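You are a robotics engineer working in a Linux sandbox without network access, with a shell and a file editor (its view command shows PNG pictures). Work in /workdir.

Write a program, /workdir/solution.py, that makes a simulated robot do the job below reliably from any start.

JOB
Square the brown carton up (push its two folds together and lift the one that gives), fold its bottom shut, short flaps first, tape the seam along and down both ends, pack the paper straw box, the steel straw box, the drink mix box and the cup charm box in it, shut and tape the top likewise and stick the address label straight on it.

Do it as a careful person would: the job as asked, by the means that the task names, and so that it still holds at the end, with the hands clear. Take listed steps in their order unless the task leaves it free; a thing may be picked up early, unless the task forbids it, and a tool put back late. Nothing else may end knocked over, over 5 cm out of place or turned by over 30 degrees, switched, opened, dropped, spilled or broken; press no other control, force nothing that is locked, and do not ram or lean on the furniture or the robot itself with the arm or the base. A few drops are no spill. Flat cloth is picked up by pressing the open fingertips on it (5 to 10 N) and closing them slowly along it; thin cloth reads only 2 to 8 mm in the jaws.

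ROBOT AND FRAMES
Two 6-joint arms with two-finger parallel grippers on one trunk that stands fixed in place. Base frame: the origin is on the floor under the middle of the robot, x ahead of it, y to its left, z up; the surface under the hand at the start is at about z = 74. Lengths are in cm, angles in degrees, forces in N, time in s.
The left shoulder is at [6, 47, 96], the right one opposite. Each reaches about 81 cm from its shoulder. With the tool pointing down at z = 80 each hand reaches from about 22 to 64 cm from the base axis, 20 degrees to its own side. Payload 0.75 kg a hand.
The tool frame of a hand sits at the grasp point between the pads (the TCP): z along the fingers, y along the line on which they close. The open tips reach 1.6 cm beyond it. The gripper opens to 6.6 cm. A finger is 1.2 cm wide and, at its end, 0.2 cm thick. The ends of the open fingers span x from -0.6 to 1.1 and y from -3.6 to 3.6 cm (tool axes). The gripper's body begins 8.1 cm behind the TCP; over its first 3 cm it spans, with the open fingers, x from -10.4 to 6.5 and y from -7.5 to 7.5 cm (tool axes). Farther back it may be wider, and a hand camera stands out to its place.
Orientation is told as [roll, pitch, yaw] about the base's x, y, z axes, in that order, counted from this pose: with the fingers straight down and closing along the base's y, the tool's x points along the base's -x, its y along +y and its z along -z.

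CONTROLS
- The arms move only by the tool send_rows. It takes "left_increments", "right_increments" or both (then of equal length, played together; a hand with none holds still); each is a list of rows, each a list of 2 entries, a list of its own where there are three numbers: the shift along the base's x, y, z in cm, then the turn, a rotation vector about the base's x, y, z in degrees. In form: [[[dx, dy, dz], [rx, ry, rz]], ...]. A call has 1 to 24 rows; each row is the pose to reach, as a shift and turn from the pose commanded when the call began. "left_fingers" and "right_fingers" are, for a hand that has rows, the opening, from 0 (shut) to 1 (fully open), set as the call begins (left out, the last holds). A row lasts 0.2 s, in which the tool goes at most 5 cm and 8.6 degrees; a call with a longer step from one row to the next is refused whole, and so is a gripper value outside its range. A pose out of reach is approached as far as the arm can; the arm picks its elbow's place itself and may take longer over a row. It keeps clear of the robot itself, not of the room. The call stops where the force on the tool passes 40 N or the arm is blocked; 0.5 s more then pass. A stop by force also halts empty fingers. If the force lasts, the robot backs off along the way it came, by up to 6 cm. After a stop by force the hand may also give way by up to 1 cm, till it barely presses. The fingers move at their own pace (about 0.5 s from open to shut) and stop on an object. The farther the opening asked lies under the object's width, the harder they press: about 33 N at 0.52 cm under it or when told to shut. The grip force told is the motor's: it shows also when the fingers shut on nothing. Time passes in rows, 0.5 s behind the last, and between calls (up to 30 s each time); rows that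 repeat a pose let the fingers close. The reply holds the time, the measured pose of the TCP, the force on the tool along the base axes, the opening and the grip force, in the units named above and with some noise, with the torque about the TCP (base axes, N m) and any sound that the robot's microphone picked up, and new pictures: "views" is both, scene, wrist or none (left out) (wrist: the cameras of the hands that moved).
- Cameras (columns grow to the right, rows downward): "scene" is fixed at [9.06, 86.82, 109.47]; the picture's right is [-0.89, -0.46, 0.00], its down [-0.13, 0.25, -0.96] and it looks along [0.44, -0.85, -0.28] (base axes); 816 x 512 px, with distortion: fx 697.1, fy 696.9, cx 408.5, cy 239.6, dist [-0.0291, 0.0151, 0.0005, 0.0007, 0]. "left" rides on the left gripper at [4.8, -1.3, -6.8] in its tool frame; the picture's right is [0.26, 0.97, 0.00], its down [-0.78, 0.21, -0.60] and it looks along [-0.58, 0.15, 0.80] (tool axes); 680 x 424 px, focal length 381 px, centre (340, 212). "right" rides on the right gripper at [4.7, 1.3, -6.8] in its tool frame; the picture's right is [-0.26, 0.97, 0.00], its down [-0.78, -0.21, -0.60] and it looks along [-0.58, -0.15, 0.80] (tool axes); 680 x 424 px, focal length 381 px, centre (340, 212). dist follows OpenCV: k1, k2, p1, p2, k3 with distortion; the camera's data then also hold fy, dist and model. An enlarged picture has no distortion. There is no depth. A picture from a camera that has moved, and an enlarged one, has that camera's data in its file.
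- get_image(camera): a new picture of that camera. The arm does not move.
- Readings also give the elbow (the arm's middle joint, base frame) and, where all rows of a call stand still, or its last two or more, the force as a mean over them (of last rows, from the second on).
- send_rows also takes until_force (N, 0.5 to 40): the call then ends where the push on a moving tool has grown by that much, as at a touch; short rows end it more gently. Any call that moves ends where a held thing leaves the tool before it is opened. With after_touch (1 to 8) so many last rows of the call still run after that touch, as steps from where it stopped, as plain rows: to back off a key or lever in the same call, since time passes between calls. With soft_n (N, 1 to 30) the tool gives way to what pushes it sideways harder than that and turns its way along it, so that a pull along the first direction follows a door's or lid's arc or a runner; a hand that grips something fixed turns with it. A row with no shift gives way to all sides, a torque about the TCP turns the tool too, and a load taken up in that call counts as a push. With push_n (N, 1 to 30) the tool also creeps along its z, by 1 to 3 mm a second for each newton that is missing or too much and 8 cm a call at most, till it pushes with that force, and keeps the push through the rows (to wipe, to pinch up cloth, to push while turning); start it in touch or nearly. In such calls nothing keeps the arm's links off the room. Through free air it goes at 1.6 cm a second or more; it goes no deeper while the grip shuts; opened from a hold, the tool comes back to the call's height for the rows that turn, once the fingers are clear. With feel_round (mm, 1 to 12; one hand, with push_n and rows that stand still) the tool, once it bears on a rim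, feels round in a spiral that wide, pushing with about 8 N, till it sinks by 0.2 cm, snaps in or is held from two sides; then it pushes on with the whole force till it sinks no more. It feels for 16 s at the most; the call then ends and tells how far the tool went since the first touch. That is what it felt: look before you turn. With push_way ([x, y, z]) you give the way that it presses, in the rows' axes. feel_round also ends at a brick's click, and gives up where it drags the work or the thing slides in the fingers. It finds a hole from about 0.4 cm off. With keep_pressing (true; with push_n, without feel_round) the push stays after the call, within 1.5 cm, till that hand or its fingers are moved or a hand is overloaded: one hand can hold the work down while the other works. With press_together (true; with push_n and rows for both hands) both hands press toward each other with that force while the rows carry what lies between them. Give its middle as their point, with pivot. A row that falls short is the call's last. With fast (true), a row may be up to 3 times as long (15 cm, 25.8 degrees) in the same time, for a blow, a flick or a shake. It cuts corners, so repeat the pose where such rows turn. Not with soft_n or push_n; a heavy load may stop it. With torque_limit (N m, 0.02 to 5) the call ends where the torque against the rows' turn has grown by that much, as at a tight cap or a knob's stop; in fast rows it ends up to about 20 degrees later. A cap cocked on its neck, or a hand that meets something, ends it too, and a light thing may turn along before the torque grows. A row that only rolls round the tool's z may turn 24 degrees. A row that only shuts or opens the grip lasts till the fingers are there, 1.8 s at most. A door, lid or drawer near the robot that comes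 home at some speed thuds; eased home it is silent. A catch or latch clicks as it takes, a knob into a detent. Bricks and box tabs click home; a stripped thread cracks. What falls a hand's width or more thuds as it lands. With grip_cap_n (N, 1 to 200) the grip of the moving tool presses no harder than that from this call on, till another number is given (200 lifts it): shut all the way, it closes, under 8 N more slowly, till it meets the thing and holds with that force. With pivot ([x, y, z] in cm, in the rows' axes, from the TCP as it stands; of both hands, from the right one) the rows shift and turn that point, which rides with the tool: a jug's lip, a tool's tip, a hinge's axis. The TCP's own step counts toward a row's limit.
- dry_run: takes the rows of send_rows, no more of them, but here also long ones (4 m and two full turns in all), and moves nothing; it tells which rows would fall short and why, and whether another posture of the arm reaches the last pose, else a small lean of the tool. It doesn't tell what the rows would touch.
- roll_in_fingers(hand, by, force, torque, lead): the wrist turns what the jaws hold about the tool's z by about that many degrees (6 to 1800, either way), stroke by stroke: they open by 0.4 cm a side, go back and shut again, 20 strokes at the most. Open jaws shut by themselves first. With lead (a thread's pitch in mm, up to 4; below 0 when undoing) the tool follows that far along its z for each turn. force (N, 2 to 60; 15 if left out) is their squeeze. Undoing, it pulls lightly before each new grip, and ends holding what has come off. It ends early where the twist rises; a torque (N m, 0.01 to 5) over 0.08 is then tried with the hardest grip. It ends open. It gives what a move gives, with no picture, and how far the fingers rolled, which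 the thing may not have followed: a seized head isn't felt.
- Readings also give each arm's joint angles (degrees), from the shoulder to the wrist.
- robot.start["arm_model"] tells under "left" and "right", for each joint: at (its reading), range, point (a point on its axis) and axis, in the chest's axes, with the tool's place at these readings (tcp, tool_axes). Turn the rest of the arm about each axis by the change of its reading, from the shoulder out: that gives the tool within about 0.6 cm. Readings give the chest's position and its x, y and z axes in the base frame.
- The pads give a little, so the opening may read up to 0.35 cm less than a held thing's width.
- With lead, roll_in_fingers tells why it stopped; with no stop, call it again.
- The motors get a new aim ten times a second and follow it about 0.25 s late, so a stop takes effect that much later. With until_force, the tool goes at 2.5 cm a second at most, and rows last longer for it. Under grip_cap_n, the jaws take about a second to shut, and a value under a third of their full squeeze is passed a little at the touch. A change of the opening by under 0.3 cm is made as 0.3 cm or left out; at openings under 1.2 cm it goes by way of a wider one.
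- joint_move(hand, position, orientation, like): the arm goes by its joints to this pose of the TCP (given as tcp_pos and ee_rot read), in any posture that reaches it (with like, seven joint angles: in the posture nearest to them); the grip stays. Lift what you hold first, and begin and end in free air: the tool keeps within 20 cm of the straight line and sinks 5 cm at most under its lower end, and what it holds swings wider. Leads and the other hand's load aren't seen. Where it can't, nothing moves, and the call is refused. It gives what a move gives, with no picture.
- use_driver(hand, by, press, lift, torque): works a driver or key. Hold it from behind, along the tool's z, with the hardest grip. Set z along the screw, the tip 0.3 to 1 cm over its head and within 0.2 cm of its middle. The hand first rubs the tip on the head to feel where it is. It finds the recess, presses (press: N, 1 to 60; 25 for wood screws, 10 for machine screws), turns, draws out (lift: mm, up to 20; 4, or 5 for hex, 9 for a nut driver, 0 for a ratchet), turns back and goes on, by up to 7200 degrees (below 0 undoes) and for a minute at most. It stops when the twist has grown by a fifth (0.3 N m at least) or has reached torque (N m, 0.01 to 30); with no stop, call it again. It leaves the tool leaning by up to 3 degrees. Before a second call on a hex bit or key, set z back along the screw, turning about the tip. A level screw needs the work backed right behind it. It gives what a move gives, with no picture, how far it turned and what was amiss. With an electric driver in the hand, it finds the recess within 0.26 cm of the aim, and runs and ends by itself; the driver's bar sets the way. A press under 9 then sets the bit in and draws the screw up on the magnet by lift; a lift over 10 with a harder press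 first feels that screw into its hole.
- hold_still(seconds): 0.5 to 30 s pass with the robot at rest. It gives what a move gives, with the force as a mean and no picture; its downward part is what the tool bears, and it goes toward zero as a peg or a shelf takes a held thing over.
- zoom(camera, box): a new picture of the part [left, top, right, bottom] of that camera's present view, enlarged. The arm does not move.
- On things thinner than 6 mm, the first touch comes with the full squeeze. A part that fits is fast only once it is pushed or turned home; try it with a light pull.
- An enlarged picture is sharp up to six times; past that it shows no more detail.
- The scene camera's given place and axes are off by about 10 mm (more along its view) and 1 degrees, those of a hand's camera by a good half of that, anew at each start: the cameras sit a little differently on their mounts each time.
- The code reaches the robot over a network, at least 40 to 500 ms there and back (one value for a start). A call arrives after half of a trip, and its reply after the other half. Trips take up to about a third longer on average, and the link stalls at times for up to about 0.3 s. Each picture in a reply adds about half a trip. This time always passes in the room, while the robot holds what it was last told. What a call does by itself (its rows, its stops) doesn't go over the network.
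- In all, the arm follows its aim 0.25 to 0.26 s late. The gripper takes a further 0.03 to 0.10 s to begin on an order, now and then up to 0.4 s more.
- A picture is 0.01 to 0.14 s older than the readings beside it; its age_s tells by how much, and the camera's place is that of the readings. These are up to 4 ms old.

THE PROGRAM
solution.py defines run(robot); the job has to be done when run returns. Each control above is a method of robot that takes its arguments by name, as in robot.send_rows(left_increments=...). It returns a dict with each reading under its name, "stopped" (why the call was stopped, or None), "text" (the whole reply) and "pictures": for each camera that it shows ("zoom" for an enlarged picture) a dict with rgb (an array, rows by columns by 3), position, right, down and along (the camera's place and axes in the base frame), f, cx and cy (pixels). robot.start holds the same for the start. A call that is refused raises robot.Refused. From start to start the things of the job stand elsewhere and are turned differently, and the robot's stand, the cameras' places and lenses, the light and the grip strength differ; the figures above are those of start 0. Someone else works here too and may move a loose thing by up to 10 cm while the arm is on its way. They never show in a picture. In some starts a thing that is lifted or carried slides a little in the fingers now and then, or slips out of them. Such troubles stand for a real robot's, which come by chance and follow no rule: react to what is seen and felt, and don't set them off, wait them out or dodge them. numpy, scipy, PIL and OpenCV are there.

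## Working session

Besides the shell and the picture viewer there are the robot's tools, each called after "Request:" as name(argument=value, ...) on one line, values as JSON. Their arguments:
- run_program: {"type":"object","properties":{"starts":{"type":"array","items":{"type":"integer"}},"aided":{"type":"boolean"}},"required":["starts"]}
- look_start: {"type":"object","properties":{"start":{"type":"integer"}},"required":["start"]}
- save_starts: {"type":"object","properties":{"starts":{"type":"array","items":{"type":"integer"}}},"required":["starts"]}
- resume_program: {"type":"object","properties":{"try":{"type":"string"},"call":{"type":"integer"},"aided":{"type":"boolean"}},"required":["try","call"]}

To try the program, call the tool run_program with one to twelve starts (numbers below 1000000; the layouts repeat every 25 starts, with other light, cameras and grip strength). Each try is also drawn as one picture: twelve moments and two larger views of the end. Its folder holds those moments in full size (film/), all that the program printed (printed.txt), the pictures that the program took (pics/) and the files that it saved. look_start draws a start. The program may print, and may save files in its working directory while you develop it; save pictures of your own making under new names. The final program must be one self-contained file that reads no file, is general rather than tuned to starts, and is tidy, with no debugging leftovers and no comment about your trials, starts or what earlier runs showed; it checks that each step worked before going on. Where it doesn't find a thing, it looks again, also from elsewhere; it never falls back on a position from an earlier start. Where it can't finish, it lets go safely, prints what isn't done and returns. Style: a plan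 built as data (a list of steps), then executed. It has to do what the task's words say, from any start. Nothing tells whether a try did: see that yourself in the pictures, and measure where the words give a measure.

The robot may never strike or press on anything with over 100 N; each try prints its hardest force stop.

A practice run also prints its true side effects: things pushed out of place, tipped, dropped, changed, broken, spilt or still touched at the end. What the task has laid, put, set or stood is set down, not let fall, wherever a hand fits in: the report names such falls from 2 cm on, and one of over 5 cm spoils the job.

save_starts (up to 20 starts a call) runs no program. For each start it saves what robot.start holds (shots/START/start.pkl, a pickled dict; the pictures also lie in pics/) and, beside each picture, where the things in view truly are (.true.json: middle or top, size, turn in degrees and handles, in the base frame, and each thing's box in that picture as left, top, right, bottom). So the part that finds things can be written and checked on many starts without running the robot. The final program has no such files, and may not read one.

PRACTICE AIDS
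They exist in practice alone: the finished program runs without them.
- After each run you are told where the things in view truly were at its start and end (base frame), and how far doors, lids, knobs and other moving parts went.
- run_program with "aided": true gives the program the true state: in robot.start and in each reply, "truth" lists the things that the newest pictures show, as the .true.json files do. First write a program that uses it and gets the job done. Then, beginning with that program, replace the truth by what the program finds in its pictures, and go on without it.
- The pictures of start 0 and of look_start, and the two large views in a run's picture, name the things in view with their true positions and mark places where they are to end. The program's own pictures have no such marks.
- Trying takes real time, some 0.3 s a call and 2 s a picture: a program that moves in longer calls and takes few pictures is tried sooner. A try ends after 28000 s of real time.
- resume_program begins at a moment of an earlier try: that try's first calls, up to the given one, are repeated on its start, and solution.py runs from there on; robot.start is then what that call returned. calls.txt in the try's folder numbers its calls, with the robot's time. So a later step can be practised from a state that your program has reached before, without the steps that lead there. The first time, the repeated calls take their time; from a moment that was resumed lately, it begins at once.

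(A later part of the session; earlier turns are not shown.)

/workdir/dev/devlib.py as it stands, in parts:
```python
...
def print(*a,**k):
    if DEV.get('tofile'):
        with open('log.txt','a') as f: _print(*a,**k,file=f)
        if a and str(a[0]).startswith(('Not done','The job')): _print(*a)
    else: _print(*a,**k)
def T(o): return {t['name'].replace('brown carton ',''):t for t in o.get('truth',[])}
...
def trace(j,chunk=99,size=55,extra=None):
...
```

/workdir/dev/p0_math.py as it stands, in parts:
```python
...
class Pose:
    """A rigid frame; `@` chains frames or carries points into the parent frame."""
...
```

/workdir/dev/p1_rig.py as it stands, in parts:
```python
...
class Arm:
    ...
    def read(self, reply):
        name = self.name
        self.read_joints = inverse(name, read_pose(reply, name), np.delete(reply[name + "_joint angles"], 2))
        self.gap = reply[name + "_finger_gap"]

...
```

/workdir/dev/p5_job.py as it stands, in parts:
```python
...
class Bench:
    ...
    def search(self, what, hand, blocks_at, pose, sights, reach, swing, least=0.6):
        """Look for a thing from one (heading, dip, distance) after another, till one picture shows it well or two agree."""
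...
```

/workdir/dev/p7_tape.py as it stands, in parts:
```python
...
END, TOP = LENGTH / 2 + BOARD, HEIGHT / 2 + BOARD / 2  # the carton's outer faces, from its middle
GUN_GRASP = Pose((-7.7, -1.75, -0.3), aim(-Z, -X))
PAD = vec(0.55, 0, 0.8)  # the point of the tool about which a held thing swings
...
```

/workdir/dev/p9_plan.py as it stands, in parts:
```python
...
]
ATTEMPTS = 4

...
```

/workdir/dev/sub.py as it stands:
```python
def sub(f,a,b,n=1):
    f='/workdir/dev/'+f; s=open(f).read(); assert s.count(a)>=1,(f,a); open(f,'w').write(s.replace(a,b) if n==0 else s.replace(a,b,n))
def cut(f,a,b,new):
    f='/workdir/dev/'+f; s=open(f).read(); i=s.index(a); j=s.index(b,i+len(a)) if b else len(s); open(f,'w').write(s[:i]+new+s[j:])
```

```bash
cd /workdir; cat > dev/rp.py <<'E'
import sys,glob,re
for d in sorted(sum([glob.glob(f'/workdir/runs/{a}*') for a in sys.argv[1:]],[])):
    L=open(d+'/log.txt').read().split('\n'); T={int(l.split()[0]):l for l in open(d+'/trace.txt')}
    st=None; rows=[]
    for l in L:
        if l.startswith('=='):
            n=int(re.search(r'#(\d+)',l)[1])
            if st and st[0] in('tack_seam','tape_seam') and hold:
                s=''.join(('B' if 'snap' in T[k] and 'rip' in T[k] else 's' if 'snap' in T[k] else 'r' if 'rip' in T[k] else '.') for k in range(st[1],n+1) if k in T and 'stroke' in T[k])
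                g=max(float(T[k].split('|')[2].split('g')[1].split()[0]) for k in range(st[1],n+1) if k in T and 'stroke' in T[k]) if s else 0
                print(d[-8:],st[0][:4],f'{st[1]:4d}',' '.join(f'{x:6.1f}' for x in hold[:6]),f'g{g:.2f}',s)
            st=(l.split()[1],n); hold=None
        if l.startswith('hold'): hold=[float(x) for x in l.split('[')[1].split(']')[0].split()]
E
python3 dev/rp.py 109
```

```text
start204 tack  208   -9.7   -1.6   -1.1    0.3  111.1   -0.1 g2.30 ..r.rrr....r.rr
start204 tape  247   -9.6   -1.4   -1.2   -0.2  111.7    0.6 g2.30 ....rr...r....rrrrrr...r..rr
start204 tack  570   -9.5   -1.5   -1.3    0.4  113.1   -0.1 g2.30 ..r.rrr........
start204 tape  606   -9.9   -1.3   -1.5   -2.7  118.0    2.9 g2.56 ..r.Br....r...rrrrrr...r..rr
start214 tack  205   -9.5   -1.6   -1.5    0.1  113.4   -0.3 g2.31 ..r.rrr....r.rr
start214 tape  246   -9.5   -1.3   -1.5   -1.4  114.5    2.9 g2.31 ..r.rr...r....rrrrrrr...r...
start214 tack  558   -9.4   -1.5   -1.5    0.2  113.4    0.1 g2.29 ..r.rrr....r.rr
start214 tape  595   -9.2   -1.3   -1.6   -1.3  114.1    3.0 g2.44 ...Brr......r.rrrrrr....r.rr
start215 tack  207   -9.7   -1.4   -1.2   -0.6  107.9   -0.1 g2.30 ..r.rrr....r.rr
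start215 tape  245   -9.9   -1.3   -1.3   -1.9  108.6    1.7 g2.30 ..r.rr......r.rrrrrr....r.rr
start215 tack  581   -9.4   -1.5   -1.5   -0.9  114.6   -0.4 g2.30 ..r.rrr....rrrB
start215 tape  618   -9.3   -1.4   -1.4   -0.9  114.4    0.3 g2.37 ..r.rr...r....rrrrrr....rrrB
start217 tack  231   -9.5   -1.5   -1.5    0.1  112.5    0.1 g2.30 ..r.rrr....r.rr
start217 tape  270   -9.2   -1.4   -1.4   -0.1  111.8    0.9 g2.30 ..r.rr...r..r.rrrrrr...rr.rr
start217 tack  566   -9.7   -1.5   -1.4    0.1  112.2   -0.1 g2.28 ..r.rrr....r.rB
start217 tape  602   -9.3   -1.4   -1.5   -0.7  111.9    0.9 g2.30 ..r.rr...r....rrrrrr....r.rB
start218 tack  213   -9.4   -1.5   -1.0   -1.0  103.7   -0.4 g2.29 ..r.rrr....r.rr
start218 tape  252   -9.2   -1.2   -1.1   -1.9  103.3    3.2 g2.29 ...rrr........rrrrrr...r..r.
start218 tack  576   -9.4   -1.5   -1.0   -1.1  111.5   -0.5 g2.29 ..r.rrr....r.rB
start218 tape  613   -9.2   -1.2   -1.2   -1.9  110.9    3.0 g2.29 ..r.rr........rrrrrr....rr..
start220 tack  213   -9.3   -1.6   -1.5    0.4  111.2   -0.1 g2.29 ..r.rrr....r.rr
start220 tape  253   -9.0   -1.5   -1.6   -0.4  110.7    0.5 g2.29 ..r.rr...r....rrrrrr....r.rr
start220 tack  563   -9.5   -1.6   -1.5    0.1  113.3   -0.1 g2.29 ..r.rrr....r.rB
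start220 tape  600   -9.2   -1.5   -1.6   -0.6  114.0    0.7 g2.31 ..BBBr...r...rrrrrrr....r.rr
start221 tack  204   -9.4   -1.4   -1.2    0.1  110.0    0.2 g2.29 ..r.rrr....r.rr
start221 tape  244   -9.2   -1.5   -1.4   -0.3  110.1    0.6 g2.29 ..r.rr...r..r.rrrrrr....r.rr
start221 tack  596   -9.6   -1.4   -1.4   -0.1  110.5    0.2 g2.29 ..r.rrr....r.rr
start221 tape  633   -9.1   -1.4   -1.5   -0.7  111.2    0.8 g2.29 ..r.rr...r..r.rrrrrr....r.rB
start222 tack  201   -9.3   -1.7   -1.7   -0.6  110.8   -0.5 g2.28 ..r.rrr....r.rr
start222 tape  242   -9.4   -1.6   -1.7   -1.0  111.0    0.7 g2.28 ....rr...r....rrrrrr....r.rr
start222 tack  642   -9.4   -1.7   -1.6   -0.2  106.4   -0.3 g2.28 ..r.rrr....r.rB
start222 tape  679   -9.1   -1.6   -1.6   -1.2  106.4    0.6 g2.28 ..r.rr...r...rrrrrrr....r.rB
start223 tack  204   -9.9   -1.5   -1.5   -0.3  111.3   -0.3 g2.29 ..r.rrr....r.rr
start223 tape  244   -9.6   -1.4   -1.7   -0.8  110.9    0.4 g2.29 ....rr...r....rrrrrr....r.rr
start223 tack  567   -9.6   -1.5   -1.6   -0.3  109.8   -0.6 g2.29 ..r.rrr....r.rB
start223 tape  604   -9.3   -1.5   -1.7   -0.5  110.3    0.5 g2.33 ..r.Br...r...rrrrrrr....r.rr
start224 tack  208   -9.2   -1.3   -1.8    0.4  116.3    0.3 g2.30 ..r.rrr....r.rr
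start224 tape  246   -9.2   -1.1   -2.1   -2.4  116.9    3.2 g2.54 ..r.rr......r.rrrrrrr...r.rr
start224 tack  564   -9.2   -1.4   -1.7    0.2  115.6    0.4 g2.38 ..r.rrr....r.rB
start224 tape  601   -9.0   -1.1   -1.9   -0.8  117.2    1.9 g2.61 ..BBBr..........s...........
start224 tape  711  -10.0   -1.3   -2.0   -1.2  121.4    1.9 g2.54 ............................
start224 tape  819   -8.9   -1.3   -1.8    0.3  114.4    0.3 g2.50 ..B.rr...r..r.rrrrrr....rr.B
```

```bash
cd /workdir; for s in 224 218 222; do awk '/^== take_gun/{print $3}' runs/109_start$s/log.txt | head -2 | tr -d '#' | while read n; do awk -v n=$n '$1>n && $1<n+11 && /lift_gun/' runs/109_start$s/trace.txt | awk -F'|' '{print $1,$3}' | cut -c1-100; done; grep -A1 "^cal" runs/109_start$s/log.txt | tail -1; done
```

```text
203 send lift_gun:1422 take_gun:1466   [ 38.5 -49.6  81. ] F[2 1 4] g4.99
204 send lift_gun:1424 take_gun:1466   [ 38.2 -49.4  76.5] F[0 1 4] g4.99
205 send lift_gun:1425 take_gun:1466   [ 38.2 -49.4  76.4] F[1 1 6] g2.18
206 send lift_gun:1429 take_gun:1466   [ 49.9 -49.2  93.3] F[-12   0  -4] g2.18
207 send lift_gun:1432 take_gun:1466   [ 40.  -50.  106.6] F[ 1  1 -9] g2.18
559 send lift_gun:1422 take_gun:1466   [ 38.6 -48.8  81. ] F[1 1 4] g4.95
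560 send lift_gun:1424 take_gun:1466   [ 38.4 -48.6  76.6] F[1 0 4] g4.95
561 send lift_gun:1425 take_gun:1466   [ 38.2 -48.6  76.5] F[-4 -1  3] g2.18
562 send lift_gun:1429 take_gun:1466   [ 50.1 -48.3  93.5] F[-11  -1  -4] g2.18
563 send lift_gun:1432 take_gun:1466   [ 40.3 -49.2 106.6] F[ 1  1 -8] g2.18
  L[ 0.2 -0.   0.6 -0.2  0.3  0.3  0.2  0.1 -0.1  0.4 -1.5 -3. ] R[ 0.6  0.2  0.3 -0.2  0.1  0.  -1.3  0.3 -0.7  3.7  1.2  1. ]
206 send lift_gun:1422 take_gun:1466   [ 34.9 -45.3  80.9] F[ 3 -1  4] g4.99
207 send settle:410 lift_gun:1423   [ 35.  -45.2  81. ] F[-6  0 -1] g4.99
208 send settle:410 lift_gun:1423   [ 35.5 -45.3  81.2] F[-4 -1 -2] g4.99
209 send lift_gun:1424 take_gun:1466   [ 35.5 -45.3  76.9] F[2 0 4] g4.99
210 send lift_gun:1425 take_gun:1466   [ 35.4 -45.3  76.8] F[0 1 6] g2.17
211 send lift_gun:1429 take_gun:1466   [ 46.8 -44.4  93.8] F[-12  -2  -5] g2.17
212 send lift_gun:1432 take_gun:1466   [ 36.9 -45.2 107.2] F[  0  -1 -10] g2.17
570 send lift_gun:1422 take_gun:1466   [ 34.6 -44.6  80.8] F[ 2 -1  3] g4.99
571 send settle:410 lift_gun:1423   [ 34.8 -44.8  81.2] F[ 5  1 -4] g4.99
572 send lift_gun:1424 take_gun:1466   [ 34.8 -44.9  76.9] F[3 2 3] g4.99
573 send lift_gun:1425 take_gun:1466   [ 34.8 -44.9  76.8] F[-3  0  5] g2.17
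574 send lift_gun:1429 take_gun:1466   [ 46.  -44.5  93.8] F[-12   0  -6] g2.17
575 send lift_gun:1432 take_gun:1466   [ 36.1 -44.8 106.9] F[  0   0 -10] g2.17
  L[-0.2 -0.1  0.3  0.3 -0.1 -0.1 -0.8 -0.  -0.   2.6 -0.4 -0.9] R[-0.2  0.2  0.8  0.2  0.1  0.1  0.5  0.2 -0.2 -1.5 -0.4  0.6]
196 send lift_gun:1422 take_gun:1466   [ 37.6 -43.4  81. ] F[1 0 4] g5.0
197 send lift_gun:1424 take_gun:1466   [ 37.5 -43.4  76.6] F[2 0 4] g5.0
198 send lift_gun:1425 take_gun:1466   [ 37.5 -43.4  76.5] F[2 0 7] g2.18
199 send lift_gun:1429 take_gun:1466   [ 49.  -44.2  93.3] F[-11   0  -5] g2.18
200 send lift_gun:1432 take_gun:1466   [ 39.3 -43.6 106.9] F[ 2 -2 -8] g2.18
635 send lift_gun:1422 take_gun:1466   [ 37.2 -43.2  81. ] F[1 0 4] g4.96
636 send settle:410 lift_gun:1423   [ 37.2 -43.3  80.9] F[-5  0  2] g4.96
637 send settle:410 lift_gun:1423   [ 37.5 -43.3  81. ] F[-3 -1 -2] g4.96
638 send lift_gun:1424 take_gun:1466   [ 37.6 -43.2  76.7] F[1 0 4] g4.96
639 send lift_gun:1425 take_gun:1466   [ 37.6 -43.2  76.6] F[2 0 6] g2.18
640 send lift_gun:1429 take_gun:1466   [ 48.9 -44.3  93.6] F[-11   0  -5] g2.18
641 send lift_gun:1432 take_gun:1466   [ 39.  -43.5 107.1] F[  1  -1 -10] g2.18
  L[-0.8  0.   0.1  0.1  0.   0.1  1.5  0.7 -0.3 -5.5  0.7 -2.4] R[-0.3 -0.2  0.4  0.3  0.3  0.2 -0.2 -0.3  0.3  1.5 -0.2  0.3]
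```

```bash
cd /workdir; python3 - <<'E'
exec(open('/workdir/dev/sub.py').read())
sub('p7_tape.py','GUN_GRASP = Pose((-7.7, -1.75, -0.3)','GUN_GRASP = Pose((-7.7, -1.75, 0.25)')
sub('p9_plan.py','ATTEMPTS = 4','ATTEMPTS = 5')
E
for s in 204:360:402 221:398:442 222:392:530; do IFS=: read a b c <<< $s; echo "--- $a"; awk -v b=$b -v c=$c '{if(match($0,/#[0-9]+/)){n=substr($0,RSTART+1,RLENGTH-1)+0}} n>=b && n<=c' runs/109_start$a/log.txt | grep "^hover\|up=\|TROUBLE.*fingers\|gap\|left the tool;.*one$" | cut -c1-130; done; awk '$1>=364 && $1<=372' runs/109_start204/trace.txt | cut -d'|' -f1,2;  awk '($1>=443 && $1<=451)||($1>=482&&$1<=489)' runs/109_start222/trace.txt | cut -d'|' -f1,2
```

```text
--- 204
carton #365 sup=0.78 p=[39.7  0.2 79. ] yaw=93 ez=1.00 o=90 b=81,90,91,90 t=-51,0,-57,0 ERR=[ 0.4 -0.1 -0. ][-0.  0.  0.] o0 
hover #369 sup=0.88 p=[52.8 35.9 76. ] yaw=-1.8
TROUBLE #372 the paper straw box is not between the fingers
carton #380 sup=0.82 p=[39.7  0.2 79. ] yaw=93 ez=1.00 o=90 b=81,90,91,90 t=-53,1,-57,3 ERR=[ 0.4 -0.2 -0. ][-0.  0.  0.] o-0 
paper straw box #382 sup=0.02 p=[33.9  3.1 76.3] yaw=-77.6  err=[-16.1 -31.1   0.3] 13.4
paper straw box #384 sup=0.01 p=[29.1  9.  76.3] yaw=-75.2  err=[-20.9 -25.2   0.3] 15.8
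paper straw box #386 sup=0.01 p=[31.5  8.9 76.3] yaw=-85.6  err=[-18.5 -25.3   0.3] 5.4
paper straw box #395 sup=0.92 p=[50.1 34.3 76.2] yaw=178.3  err=[0.1 0.1 0.2] -0.7 up=[ 0.01 -0.01  1.  ]
hover #397 sup=0.77 p=[50.2 34.3 76.2] yaw=-1.1
--- 221
paper straw box #402 sup=0.62 p=[37.4  0.1 76.3] yaw=-89.9  err=[ 0.6 -0.4  0. ] -0.9
hover #407 sup=0.83 p=[48.1 32.5 75.6] yaw=12.0
TROUBLE #410 the steel straw box is not between the fingers
carton #418 sup=0.72 p=[39.9  0.2 79. ] yaw=90 ez=1.00 o=88 b=93,90,92,90 t=-53,1,-59,1 ERR=[ 0.4 -0.3 -0. ][ 0.  0. -0.] o0 
steel straw box #420 sup=0.08 p=[46.1  3.2 75.9] yaw=-90.5  err=[ -3.8 -28.8   0.3] -13.5
steel straw box #422 sup=0.07 p=[36.4  9.1 75.9] yaw=-78.9  err=[-13.5 -22.9   0.3] -1.9
steel straw box #424 sup=0.05 p=[33.6  8.3 75.9] yaw=-37.4  err=[-16.3 -23.7   0.3] 39.6
steel straw box #433 sup=0.77 p=[50.7 31.6 75.7] yaw=-167.9  err=[ 0.8 -0.4  0.1] -0.9 up=[0.03 0.02 1.  ]
hover #435 sup=0.91 p=[50.7 31.6 75.7] yaw=12.8
glance #441 sup=0.68 p=[39.9  0.2 79. ] yaw=89 ez=1.00 o=87 b=93,90,92,90 t=-53,1,-59,1 ERR=[ 0.4 -0.3 -0. ][-0.  0. -1.] o-0 
  gap 3.92 [ 0.1 -0.2  0.4]
--- 222
paper straw box #396 sup=0.93 p=[37.3 -0.6 76.3] yaw=-88.7  err=[-0.3  0.4  0. ] 0.3
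hover #401 sup=0.80 p=[44.5 38.5 75.6] yaw=1.2
   >> #405 stopped in row 4 (left hand): the held thing left the tool; the commanded pose is now the measured one
  a move was stopped: stopped in row 4 (left hand): the held thing left the tool; the commanded pose is now the measured one
TROUBLE #405 a move was stopped: stopped in row 4 (left hand): the held thing left the tool; the commanded pose is now the measure
carton #416 sup=0.74 p=[40.   0.3 79. ] yaw=92 ez=1.00 o=89 b=91,90,91,90 t=-55,0,-60,2 ERR=[-0.3  0.4 -0. ][ 0. -0.  0.] o-1 
steel straw box #418 sup=0.09 p=[45.8  3.3 75.9] yaw=-88.5  err=[  0.6 -34.4   0.3] 1.5
steel straw box #420 sup=0.03 p=[37.2  9.4 75.9] yaw=-75.7  err=[ -8.  -28.3   0.3] 14.3
steel straw box #422 sup=0.07 p=[33.7  8.9 75.9] yaw=-52.7  err=[-11.5 -28.8   0.3] 37.3
hover #427 sup=0.81 p=[45.  38.2 75.6] yaw=0.4
glance #433 sup=0.71 p=[40.   0.2 79. ] yaw=92 ez=1.00 o=89 b=91,90,91,90 t=-55,0,-60,2 ERR=[-0.3  0.4 -0. ][ 0. -0.  0.] o-0 
  gap 3.91 [ 0.1 -0.1  0.4]
steel straw box #441 sup=0.71 p=[42.9  0.2 75.9] yaw=-89.4  err=[-0.3  0.5  0. ] -0.4
hover #446 sup=0.46 p=[49.9 31.2 76.2] yaw=0.7
TROUBLE #451 the drink mix box is not between the fingers
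carton #459 sup=0.80 p=[40.1  0.3 79. ] yaw=92 ez=1.00 o=89 b=91,90,91,90 t=-57,1,-62,1 ERR=[-0.2  0.5 -0. ][ 0. -0.  1.] o-0 
drink mix box #461 sup=0.12 p=[47.1  3.4 78.9] yaw=-85.9  err=[ -1.2 -35.8   2.7] 2.1
drink mix box #463 sup=0.17 p=[47.3  2.3 78.9] yaw=-88.9  err=[ -1.  -36.9   2.7] -0.9
drink mix box #465 sup=0.11 p=[38.5  7.9 78.9] yaw=-97.7  err=[ -9.8 -31.3   2.7] -9.7
drink mix box #474 sup=0.39 p=[48.  39.8 76.5] yaw=2.9  err=[-0.3  0.6  0.3] 0.9 up=[-0.59 -0.05  0.8 ]
drink mix box #482 sup=0.71 p=[48.  39.7 75.9] yaw=1.5  err=[-0.3  0.5 -0.3] -0.5 up=[-0.01 -0.99 -0.12]
hover #486 sup=0.44 p=[48.2 39.8 75.9] yaw=1.6
TROUBLE #489 the drink mix box is not between the fingers
carton #497 sup=0.78 p=[40.1  0.3 79. ] yaw=92 ez=1.00 o=89 b=91,90,91,90 t=-57,2,-62,1 ERR=[-0.2  0.5 -0. ][ 0. -0.  0.] o-0 
drink mix box #499 sup=0.00 p=[46.5  3.4 79.4] yaw=-95.2  err=[ -1.8 -36.1   3.2] -6.2
drink mix box #501 sup=0.11 p=[46.8 -1.2 79.4] yaw=-92.3  err=[ -1.5 -40.7   3.2] -3.3
drink mix box #503 sup=0.00 p=[52.1 -4.5 79.4] yaw=-176.5  err=[  3.8 -44.    3.2] 2.5
drink mix box #512 sup=0.68 p=[48.2 40.1 75.8] yaw=-178.2  err=[-0.1  0.6 -0.4] 0.8 up=[-0.01  0.05 -1.  ]
hover #514 sup=0.68 p=[48.1 40.1 75.8] yaw=2.5
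glance #519 sup=0.70 p=[40.1  0.3 79. ] yaw=92 ez=1.00 o=89 b=91,90,91,90 t=-57,2,-62,1 ERR=[-0.2  0.5 -0. ][-0. -0.  1.] o-1 
  gap 4.42 [0.  0.1 0.1]
drink mix box #525 sup=0.36 p=[41.7  0.5 78.9] yaw=-86.5  err=[-1.9  0.5  0. ] 2.5
hover #530 sup=0.88 p=[39.3 31.  75.9] yaw=1.2
364 send travel:375 look:869 | [ 26.2  19.5 111.3] F[ 2 -1 -4] g6.59 
366 send travel:375 look:869 | [ 26.2  19.5 111.4] F[ 2 -1 -2] g6.59 
368 send travel:375 hover:1007 | [45.2 36.1 90.6] F[ 2 -1  5] g6.59 
370 send take_box:1702 works:1936 | [52.4 35.5 81.1] F[-11   2   1] g5.89 
371 send take_box:1704 works:1936 | [53.  35.3 79.1] F[-7  3 23] g5.86 
372 send take_box:1705 works:1936 | [53.1 34.1 79.2] F[-1 -3 18] g2.85 
444 send travel:375 hover:1007 | [44.4 25.4 95.9] F[ 8 -4 -1] g6.6 
445 send travel:375 hover:1007 | [42.5 30.3 91.9] F[2 0 3] g6.6 
447 send take_box:1702 works:1936 | [50.  31.  82.7] F[-9  3  2] g6.6 
448 send settle:410 take_box:1703 | [49.9 31.  82.2] F[ 2 -2  3] g6.6 
449 send settle:410 take_box:1703 | [49.6 31.1 81.9] F[-1  0  4] g6.6 
450 send take_box:1704 works:1936 | [49.4 31.5 78.3] F[0 0 4] g6.6 
451 send take_box:1705 works:1936 | [49.4 31.4 78.2] F[2 0 3] g0.0 
483 send flip_wrist:382 travel:368 | [ 46.3  21.3 100.7] F[-1  0 -5] g6.6 
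484 join flip_wrist:390 travel:368 | [40.6 38.4 99.9] F[ 9 -2  1] g6.6 
485 send travel:375 hover:1007 | [40.6 38.7 90.9] F[1 0 5] g6.6 
487 send take_box:1702 works:1936 | [48.3 40.2 82.2] F[-6 -1  2] g5.51 
488 send take_box:1704 works:1936 | [48.2 40.3 78.7] F[ 1 -1  4] g5.51 
489 send take_box:1705 works:1936 | [48.3 40.3 78.7] F[2 0 5] g4.45 
```

```bash
cd /workdir; wc -l dev/p[0-9]*.py; cat dev/b.sh; cat dev/all.py; cat dev/dg.sh
```

```text
   153 dev/p0_math.py
   261 dev/p1_rig.py
   266 dev/p2_sight.py
   140 dev/p3_things.py
   102 dev/p4_eyes.py
   137 dev/p5_job.py
   256 dev/p6_fold.py
   281 dev/p7_tape.py
   140 dev/p8_pack.py
   123 dev/p8z_label.py
   104 dev/p9_plan.py
  1963 total
#!/bin/bash
# usage: b.sh exp.py [try ckname]
cd /workdir
cat $(ls dev/p[0-9]*.py) dev/devlib.py | sed 's/undone = Job(robot)/undone = begin(robot)/' > solution.py
if [ -n "$2" ]; then python3 - <<P >> solution.py
import base64,pickle,sys
d=open('runs/$2/ck_$3.pkl','rb').read(); print('RESUME=%r; AFTER="$3"'%base64.b64encode(d)); print('resume $2 call',pickle.loads(d)[0],file=sys.stderr)
P
fi
cat dev/$1 >> solution.py; python3 -m py_compile solution.py; date
DEV['quiet']=0.; DEV['tofile']=1
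#!/bin/bash
# digest of runs: troubles, stops, odd sounds
cd /workdir
for d in runs/$1*; do echo "--- $d: $(tail -1 $d/printed.txt)"; awk '/^==/{s=$2" "$3" "$4} /TROUBLE|>> #/{ if ($0 !~ /heard: (rip, )*snap(, rip)*$/) print "  ["s"] " substr($0,1,150)}' $d/log.txt; done
```

```bash
cd /workdir; cat dev/p8_pack.py
```

```text
# ---------------------------------------------------------------- packing

# Where each box goes across the carton, the hand's roll, and the box that it lies on. The ends stay low for the flaps.
STOWAGE = {"paper straw box": (-2.7, 9, None), "steel straw box": (2.7, -9, None),
           "drink mix box": (3.2, -12, "steel straw box"), "cup charm box": (-3.0, 10, "paper straw box")}
CARTON_FLOOR = TABLE + 0.72


class Packing(Taping):
    """The steps that fill the carton."""

    def turn_over(self):
        """Lift the carton between the open hands, roll it round its length and set it on its taped bottom.

        The fingertips hold only while they stand nearly square to the end walls.
        """
        def clamp(at, roll, room=0.0, force=0):
            rolled, tilt = at @ Pose(r=turn(Y, -roll)), np.interp(roll, [0, 50, 130, 180], [9, 0, 0, -4])
            return {hand: Push(rolled @ at_tip(vec(0, side * (END + room), -1.9), lean(-side * Y, 90 - tilt, Z)),
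                               -side * force * at.r[:, 1]) for hand, side in SIDE.items()}

        def carry(legs, **pace):
            rig.move(**{hand: [clamp(*leg, force=25)[hand] for leg in legs] for hand in HANDS}, **pace)

        rig = self.rig
        if self.carton.pose.r[2, 2] > 0.9:
            return
        self.slide_carton(max(self.carton.pose.p[1], self.gun.p[1] + 36))
        goal = Pose((37, min(0, self.goods_edge - 28), TABLE + TOP))
        rolls = [(goal + np.interp(roll, [60, 120, 180], [13.5, 11, 4.5]) * Z, roll) for roll in range(0, 181, 15)]
        self.approach(lambda: {hand: [clamp(self.carton.upright() + 14 * Z, 0, 5)[hand]] + [clamp(*leg)[hand] for leg in rolls]
                               for hand in HANDS}, dict(left=FULL_GAP, right=FULL_GAP))
        at = self.carton.upright()
        rig.move(**clamp(at + 1.5 * Z, 0, 2), rest=1)
        rig.settle(*HANDS)
        rig.move(**clamp(at, 0, 0.3), step=1)
        carry([(at, 0)], rest=2)
        carry([(at + 5.5 * Z, 0), *rolls, (goal + 1.5 * Z, 180)], step=1.5, spin=5)
        carry([(goal - 0.1 * Z, 180)], step=0.7, rest=2)
        rig.move(**clamp(goal, 180), rest=1)
        rig.move(**clamp(goal + Z, 180, 2), step=1)
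        rig.move(**clamp(goal + 16 * Z, 180, 4))
        self.set_carton(self.carton.moved(goal @ Pose(r=turn(Y, 180)) @ at.inv() @ self.carton.pose))
        self.find_carton()

    def splay_flaps(self):
        """Bend the long top flaps outward, both at once, so that the hand fits between them."""
        def push(hand, angle):
            side = SIDE[hand] * self.carton.upright().r[:, 1]
            return at_tip(self.carton.flap(walls[hand], "top", angle) @ vec(0, 0.6, 5), lean(-side, 29))

        def both(angles, back=0):
            return {hand: [push(hand, angle) @ Pose(-back * Z) for angle in angles] for hand in HANDS}

        self.slide_carton(np.clip(self.goods_edge - 18, -2, 0), 2.5)
        rig, walls = self.rig, dict(zip(HANDS, self.carton.sides()[2:]))
        flaps = [(wall, "top") for wall in LONG]
        first = max(self.carton.flaps[flap] for flap in flaps) + 22
        self.approach(self.over_ends, dict(left=0, right=0))
        rig.move(**both([first], 8))
        rig.move(**both([first]), rest=1)
        rig.settle(*HANDS)
        rig.move(**both(np.linspace(first, -112, 16)), step=1.5, rest=15)
        rig.move(**both(range(-105, -20, 10)), step=2)
        rig.move(**both([-25], 10))
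        self.set_carton(self.carton.bent(dict.fromkeys(flaps, -50)))
        self.find_carton(flaps)
        if max(self.carton.flaps[flap] for flap in flaps) > -42:
            raise Trouble("a long flap has sprung back")

    def stowed(self, name):
        """The pose in which a box is let go in the carton."""
        across, roll, under = STOWAGE[name]
        height = CARTON_FLOOR + (self.sizes[under][2] if under else 0) + self.sizes[name][2] / 2 + 0.2
        return self.carton.upright() @ Pose((across, 0, height - self.carton.pose.p[2]), turn(Y, roll) @ turn(Z, -90))

    def box_grasp(self, name):
        return at_tip((self.sizes[name][2] / 2 - 1.5) * Z, lean(X, 11))

    def take_box(self, name):
        rig, size = self.rig, GOODS[name][0]
        self.eyes.look("right", self.carton.pose.p, 55, 52, 48)
        if name in self.lost:
            fallen = self.find_fallen(name, "left", partial(goods_blocks, name, size))
            on_side = abs(fallen.r[2, 1]) > abs(fallen.r[2, 2])
            up, along = fallen.r[:, 1 if on_side else 2], fallen.r[:, 0] * np.sign(fallen.r[0, 0])
            self.goods[name], self.sizes[name] = Pose(fallen.p, aim(up * np.sign(up[2]), along)), size[[0, 2, 1]] if on_side else size
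        size = self.sizes[name]
        box = self.goods[name] = self.hover("left", partial(goods_blocks, name, size), self.goods[name],
                                            lambda at: level(at.p, at.yaw) @ at_tip(vec(-7.5, 0, 13), lean(X, 0)), partial(self.find_box, name))
        grasp = box @ self.box_grasp(name)
        rig.move(left=grasp + 3.5 * Z, rest=1, gaps=dict(left=size[1] + 1.9))
        rig.settle("left")
        rig.move(left=grasp, step=1.5, rest=1)
        rig.grip(rows=8, left=0, grip_cap_n=12)
        if abs(rig.left.gap - size[1]) > 0.6:
            self.lost[name] = box.p
            raise Trouble(f"the {name} is not between the fingers")
        self.held = name

    def stow_box(self, name):
        """Set the box into the carton, rolled a little toward the middle so that the hand clears the wall."""
        def stowed(height=0.0):
            return self.stowed(name) @ Pose(height * Z) @ self.box_grasp(name)

        def above():
            return self.carton.upright() @ level((-1, 1, TOP + FLAP + 2 + size[2] / 2), -90) @ self.box_grasp(name)

        rig, size = self.rig, self.sizes[name]
        rig.move(left=[rig.left.goal + 5 * Z, Pose((*rig.left.goal.p[:2], above().p[2]), rig.left.goal.r), above()], step=3, rest=1)
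        if not self.carton_is_there():
            rig.move(left=above(), step=3, rest=1)
        rig.move(left=[stowed(8), stowed(4)], step=2, rest=1)
        rig.settle("left")
        rig.move(left=stowed(), step=1, rest=1)
        print('  gap', rig.left.gap, (rig.left.pose.p - stowed().p).round(1))  # DEV
        self.held = None
        rig.grip(left=size[1] + 0.6, grip_cap_n=200)
        rig.move(left=[stowed(2), stowed(8), above()], step=2, rest=1)

    def return_box(self):
        """Set the box that the hand carries down where it was taken."""
        rig, grasp = self.rig, self.goods[self.held] @ self.box_grasp(self.held)
        rig.move(left=[Pose((*grasp.p[:2], rig.left.goal.p[2]), grasp.r), grasp + 3 * Z], step=3, rest=1)
        rig.move(left=grasp, step=1, rest=1)
        self.held = None
        rig.grip(left=rig.left.gap + 1.5, grip_cap_n=200)
        rig.move(left=rig.lifted(rig.left, grasp), step=2)

    def check_packed(self, name):
        near, blocks_at = self.stowed(name), partial(goods_blocks, name, self.sizes[name])
        for sight, reach, swing in [((-90, 80, 32), 3, 8), ((-120, 68, 34), 7, 90), ((-60, 68, 34), 7, 90), ((-100, 60, 36), 3, 8)]:
            view = self.eyes.look("left", near.p, *sight)
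            found, _, support = place([view], blocks_at, level(near.p - 0.2 * Z, near.yaw), reach, swing)
            dbg(name, pose=found, support=support, views=[view], built=[(view.camera, blocks_at(found))])  # DEV
            if support > 0.3 and np.all(np.abs(self.carton.upright().inv() @ found.p)[:2] < vec(WIDTH, LENGTH) / 2 - 1):
                return
        raise Trouble(f"the {name} is not seen in the carton")
```

```bash
cd /workdir; cat dev/p5_job.py dev/p9_plan.py
```

```text
# ---------------------------------------------------------------- keeping track of the things

class Bench:
    """What is known of the things on the table, and how it is found out."""

    def __init__(self, robot):
        self.rig = Rig(robot)
        self.eyes = Eyes(self.rig)
        self.carton = self.gun = self.gun_home = self.label = None
        self.held = None  # the name of what is being carried
        self.lost = {}  # for each thing that has slipped out, where that happened
        self.hold, self.droop = None, 0.0  # how the gun or the label hangs in the right hand
        self.goods, self.goods_edge = {}, np.inf  # where the boxes were last seen, and how far to the left they begin
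        self.sizes = {name: size for name, (size, _) in GOODS.items()}  # as they lie

    def search(self, what, hand, blocks_at, pose, sights, reach, swing, least=0.6):
        """Look for a thing from one (heading, dip, distance) after another, till one picture shows it well or two agree."""
        doubtful = []
        for sight in sights:
            view = self.eyes.look(hand, pose.p, *sight)
            found, _, support = place([view], blocks_at, pose, reach, swing)
            dbg(what, pose=found, support=support, views=[view], built=[(view.camera, blocks_at(found))])  # DEV
            if support > least or support > least / 2 and any(np.all(found.gap(other) < vec(1, 5)) for other in doubtful):
                return found
            doubtful += [found] * int(support > least / 2)
        raise Trouble(f"the {what} was not found")

    def find_fallen(self, what, hand, blocks_at):
        """Find a thing that has slipped out, however it lies."""
        views, target = [], vec(*self.lost[what][:2], TABLE + 3)
        for sights in ([(0, 72, 44), (-50, 55, 44), (50, 55, 44)], [(-90, 50, 38), (90, 50, 38)], [(0, 45, 50), (25, 80, 52)]):
            views += [self.eyes.look(hand, target, *sight) for sight in sights]
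            found, support = locate(views, blocks_at, target)
            dbg(what, pose=found, support=support, views=views, built=[(v.camera, blocks_at(found)) for v in views], up=found.r[2])  # DEV
            if support > (0.65 if len(views) < 5 else 0.42):
                del self.lost[what]
                return found
            target[:2] += np.clip(found.p[:2] - target[:2], -12, 12)
        raise Trouble(f"the {what} has slipped out and was not found")

    def calibrate(self):
        self.rig.travel(**PARK, gaps=dict(left=FULL_GAP, right=FULL_GAP))
        sights = [(-50, 62, 50), (-70, 55, 52), (-30, 55, 52)]
        rough = self.search("flat carton", "left", lambda pose: flat_carton(pose).blocks(), level((46, -7, TABLE), 0),
                            sights, 20, 36, least=0.25)
        self.carton = flat_carton(self.eyes.calibrate(rough))

    def survey(self):
        middle = self.carton.pose.p
        self.label = self.find_label(level((middle[0] + 9, middle[1] - 24, FEEDER_TOP), 0))
        self.rig.right_limit = self.label.p[1] - 44
        self.gun = self.find_gun(level((self.label.p[0] - 9, self.label.p[1] - 17, TABLE + GUN_REST), 0))
        self.rig.travel(right=PARK["right"])
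        for name, (size, _) in GOODS.items():
            self.goods[name] = self.find_box(name, level((middle[0], middle[1] + 40, TRAY_FLOOR + size[2] / 2), 0))
        self.goods_edge = min(pose.p[1] for pose in self.goods.values())
        self.rig.travel(left=PARK["left"])

    def find_label(self, near):
        sights = [(20, 70, 36), (0, 55, 34), (50, 60, 38)]
        return self.search("label", "right", label_blocks, near, sights, 14, 30)

    def find_gun(self, near):
        sights = [(0, 78, 38), (-30, 60, 38), (30, 60, 42)]
        return self.search("tape gun", "right", gun_model(near), near, sights, 14, 36)

    def find_box(self, name, near):
        sights = [(0, 72, 36), (-45, 58, 36), (45, 58, 36), (0, 50, 40), (-80, 66, 34)]
        return self.search(name, "left", partial(goods_blocks, name, self.sizes[name]), near, sights, 18, 36, least=0.55)

    def hover(self, hand, blocks_at, pose, standoff, find):
        """Bring the open hand to its standoff at a thing, which may be moved meanwhile, and return the thing's pose."""
        for _ in range(3):
            self.rig.travel(**{hand: standoff(pose)}, gaps={hand: FULL_GAP})
            view = self.eyes.shoot(hand)
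            found, _, support = place([view], blocks_at, pose, 11, 6)
            dbg('hover', pose=found, support=support, views=[view], built=[(view.camera, blocks_at(found))])  # DEV
            if support > 0.35 and np.all(pose.gap(found) < vec(1.5, 6)):
                return found
            before, pose = pose, find(pose)
            if np.all(before.gap(pose) < vec(0.7, 4)):
                self.rig.travel(**{hand: standoff(pose)})
                return pose
        raise Trouble("a thing does not stay where it is")

    def set_carton(self, carton):
        self.carton = carton
        self.rig.ceiling = max(FEEDER_TOP, *((b.pose @ (CORNERS * b.half))[:, 2].max() for b in carton.blocks())) + 2.5

    def find_carton(self, loose=(), hands=HANDS):
        """Look at the carton from both sides, and from elsewhere while the pictures leave doubt."""
        guesses = [(self.carton, 3, 8), (self.carton, 12, 30)]
        if abs(self.carton.pose.r[2, 2]) < 0.5:
            guesses += [(self.carton.opened(opening), 8, 18) for opening in (2, 25, 40, 55, 70, 85)]
        best, views = (None, 0), []
        for heading, dip in [(55, 52), (30, 62), (80, 45)]:
            for hand in hands:
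                views.append(self.eyes.look(hand, self.carton.pose.p, -SIDE[hand] * heading, dip, 48))
            for guess in guesses:
                best = max(best, fit_carton(views, *guess, loose), key=lambda fit: fit[1])
                sure = best[1] > (0.47 if np.all(self.carton.pose.gap(best[0].pose) < vec(2, 6)) else 0.6)
                if sure:
                    break
            dbg('carton', carton=best[0], support=best[1], views=views, built=[(v.camera, best[0].blocks()) for v in views])  # DEV
            if sure:
                break
        if best[1] < 0.38:
            raise Trouble("the carton was not found")
        self.set_carton(best[0])

    def carton_is_there(self):
        """A glance from where the hands stand. If the carton has been moved, it is looked for anew."""
        free = [hand for hand in HANDS if self.rig.arms[hand].gap > FULL_GAP - 0.5]
        views = [self.eyes.shoot(hand) for hand in free]
        for reach, enough in ((0, 0.4), (11, 0.25)):
            carton, support = fit_carton(views, self.carton, reach, 0)
            dbg('glance', carton=carton, support=support, views=views, built=[(v.camera, carton.blocks()) for v in views])  # DEV
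            if support > enough and np.all(self.carton.pose.gap(carton.pose) < vec(1.2, 4)):
                return True
        self.find_carton(hands=free)
        return False

    def approach(self, standoffs, gaps):
        """Bring the hands to the poses that standoffs() gives for the carton, which may be moved meanwhile."""
        for attempt in range(3):
            before, goals = self.carton.pose, standoffs()
            self.rig.travel(**goals, gaps={hand: FULL_GAP for hand in goals})
            if self.carton_is_there():
                break
            if np.all(before.gap(self.carton.pose) < vec(1, 4)):
                self.rig.travel(**standoffs())
                break
        else:
            raise Trouble("the carton does not stay where it is")
        self.rig.grip(rows=2, **gaps)


# ---------------------------------------------------------------- the plan

# A stage that goes wrong is begun anew, unless its proof shows it done; its steps pass over what they find done.
Stage = namedtuple("Stage", "name steps proof needed", defaults=(None, True))


def shutting(end, y, slack):
    folding = [("slide_carton", y, slack), ("fold_short_flaps", end), ("fold_long_flaps", end), ("crease_long_flaps", end)]
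    taping = [("slide_carton", -18), ("take_gun",), ("tack_seam", end), ("tape_seam",), ("put_gun",)]
    return [Stage(f"fold the {end} shut", folding),
            Stage(f"tape the {end}", taping, proof=("check_tape",)),
            Stage(f"have the gun back in its place after the {end}", [("fetch_gun",)], needed=False)]


PLAN = [
    Stage("find the things", [("calibrate",), ("survey",)]),
    Stage("square the carton up", [("align",), ("open_carton",), ("square_carton",)]),
    Stage("stand it bottom up", [("stand_carton",)]),
    *shutting("bottom", -5, 6),
    Stage("turn it over", [("turn_over",)]),
    Stage("spread its top flaps", [("splay_flaps",)]),
    *[Stage(f"pack the {name}", [("take_box", name), ("stow_box", name)], proof=("check_packed", name)) for name in STOWAGE],
    *shutting("top", -1, 2.6),
    Stage("stick the label on", [("take_label",), ("sight_label",), ("stick_label",)]),
    Stage("press the label down", [("press_label",), ("check_label",)]),
]
ATTEMPTS = 5


class Job(Labelling):
    """Carries the plan out."""

    def withdraw(self):
        """Let go of the card, back the hands out of the work and lay down the gun or a box that they carry."""
        rig = self.rig
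        busy = "left" if self.held in GOODS else self.held and "right"
        if busy and self.held != "label" and rig.arms[busy].gap < 1:
            self.lost[self.held] = rig.arms[busy].pose @ (10 * Z * (busy == "right"))
            self.held = busy = rig.right.load = None
        for hand, arm in rig.arms.items():
            pose = Pose(arm.goal.p, arm.goal.r)
            if hand != busy and (pose @ HAND_OUTLINE)[:, 2].min() < rig.ceiling:
                rig.move(**{hand: pose}, gaps={hand: min(arm.gap + 1.5, FULL_GAP)}, rest=2, grip_cap_n=200)
                pose = pose @ Pose(-5 * Z)
            rig.move(**{hand: [pose, rig.lifted(arm, pose, 4 * (hand == busy))]}, step=2)
        if self.held == "tape gun":
            rig.travel(left=PARK["left"])
            self.put_gun()
        elif self.held in GOODS:
            self.return_box()

    def review(self):
        """See how the carton is now."""
        if self.carton:
            standing = abs(self.carton.pose.r[2, 2]) > 0.9
            upper = "top" if self.carton.pose.r[2, 2] > 0 else "bottom"
            self.find_carton([(wall, upper) for wall in WALLS if standing], ["left"] if self.held else HANDS)

    def works(self, steps):
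        try:
            for name, *arguments in steps:
                if dev_step(self, name, arguments): continue  # DEV
                getattr(self, name)(*arguments)
        except (Trouble, self.rig.robot.Refused) as trouble:
            print(f"  {trouble}")
            dev_trouble(self, trouble)  # DEV
            return False
        return True

    def do_stage(self, stage):
        proof = [stage.proof] if stage.proof else []
        for attempt in range(ATTEMPTS):
            if attempt and not self.works([("withdraw",), ("review",)]):
                continue
            if attempt and proof and self.works(proof) or self.works(stage.steps + proof):
                return True
        return False

    def finish(self):
        """Let go of everything and take the hands clear."""
        for _ in range(2):
            self.works([("withdraw",)])
            if self.held == "label":
                self.works([("return_label",)])
            if not self.held and self.works([("park",)]):
                return

    def park(self):
        self.rig.travel(**PARK)


def run(robot):
    job, undone = Job(robot), [stage.name for stage in PLAN]
    for stage in PLAN:
        if dev_stage(stage.name): undone.remove(stage.name); continue  # DEV
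        print(stage.name)
        if job.do_stage(stage):
            undone.remove(stage.name)
        elif stage.needed or not job.works([("withdraw",)]):
            break
    job.finish()
    print("Not done: " + "; ".join(undone) + "." if undone else "The job is done.")
```

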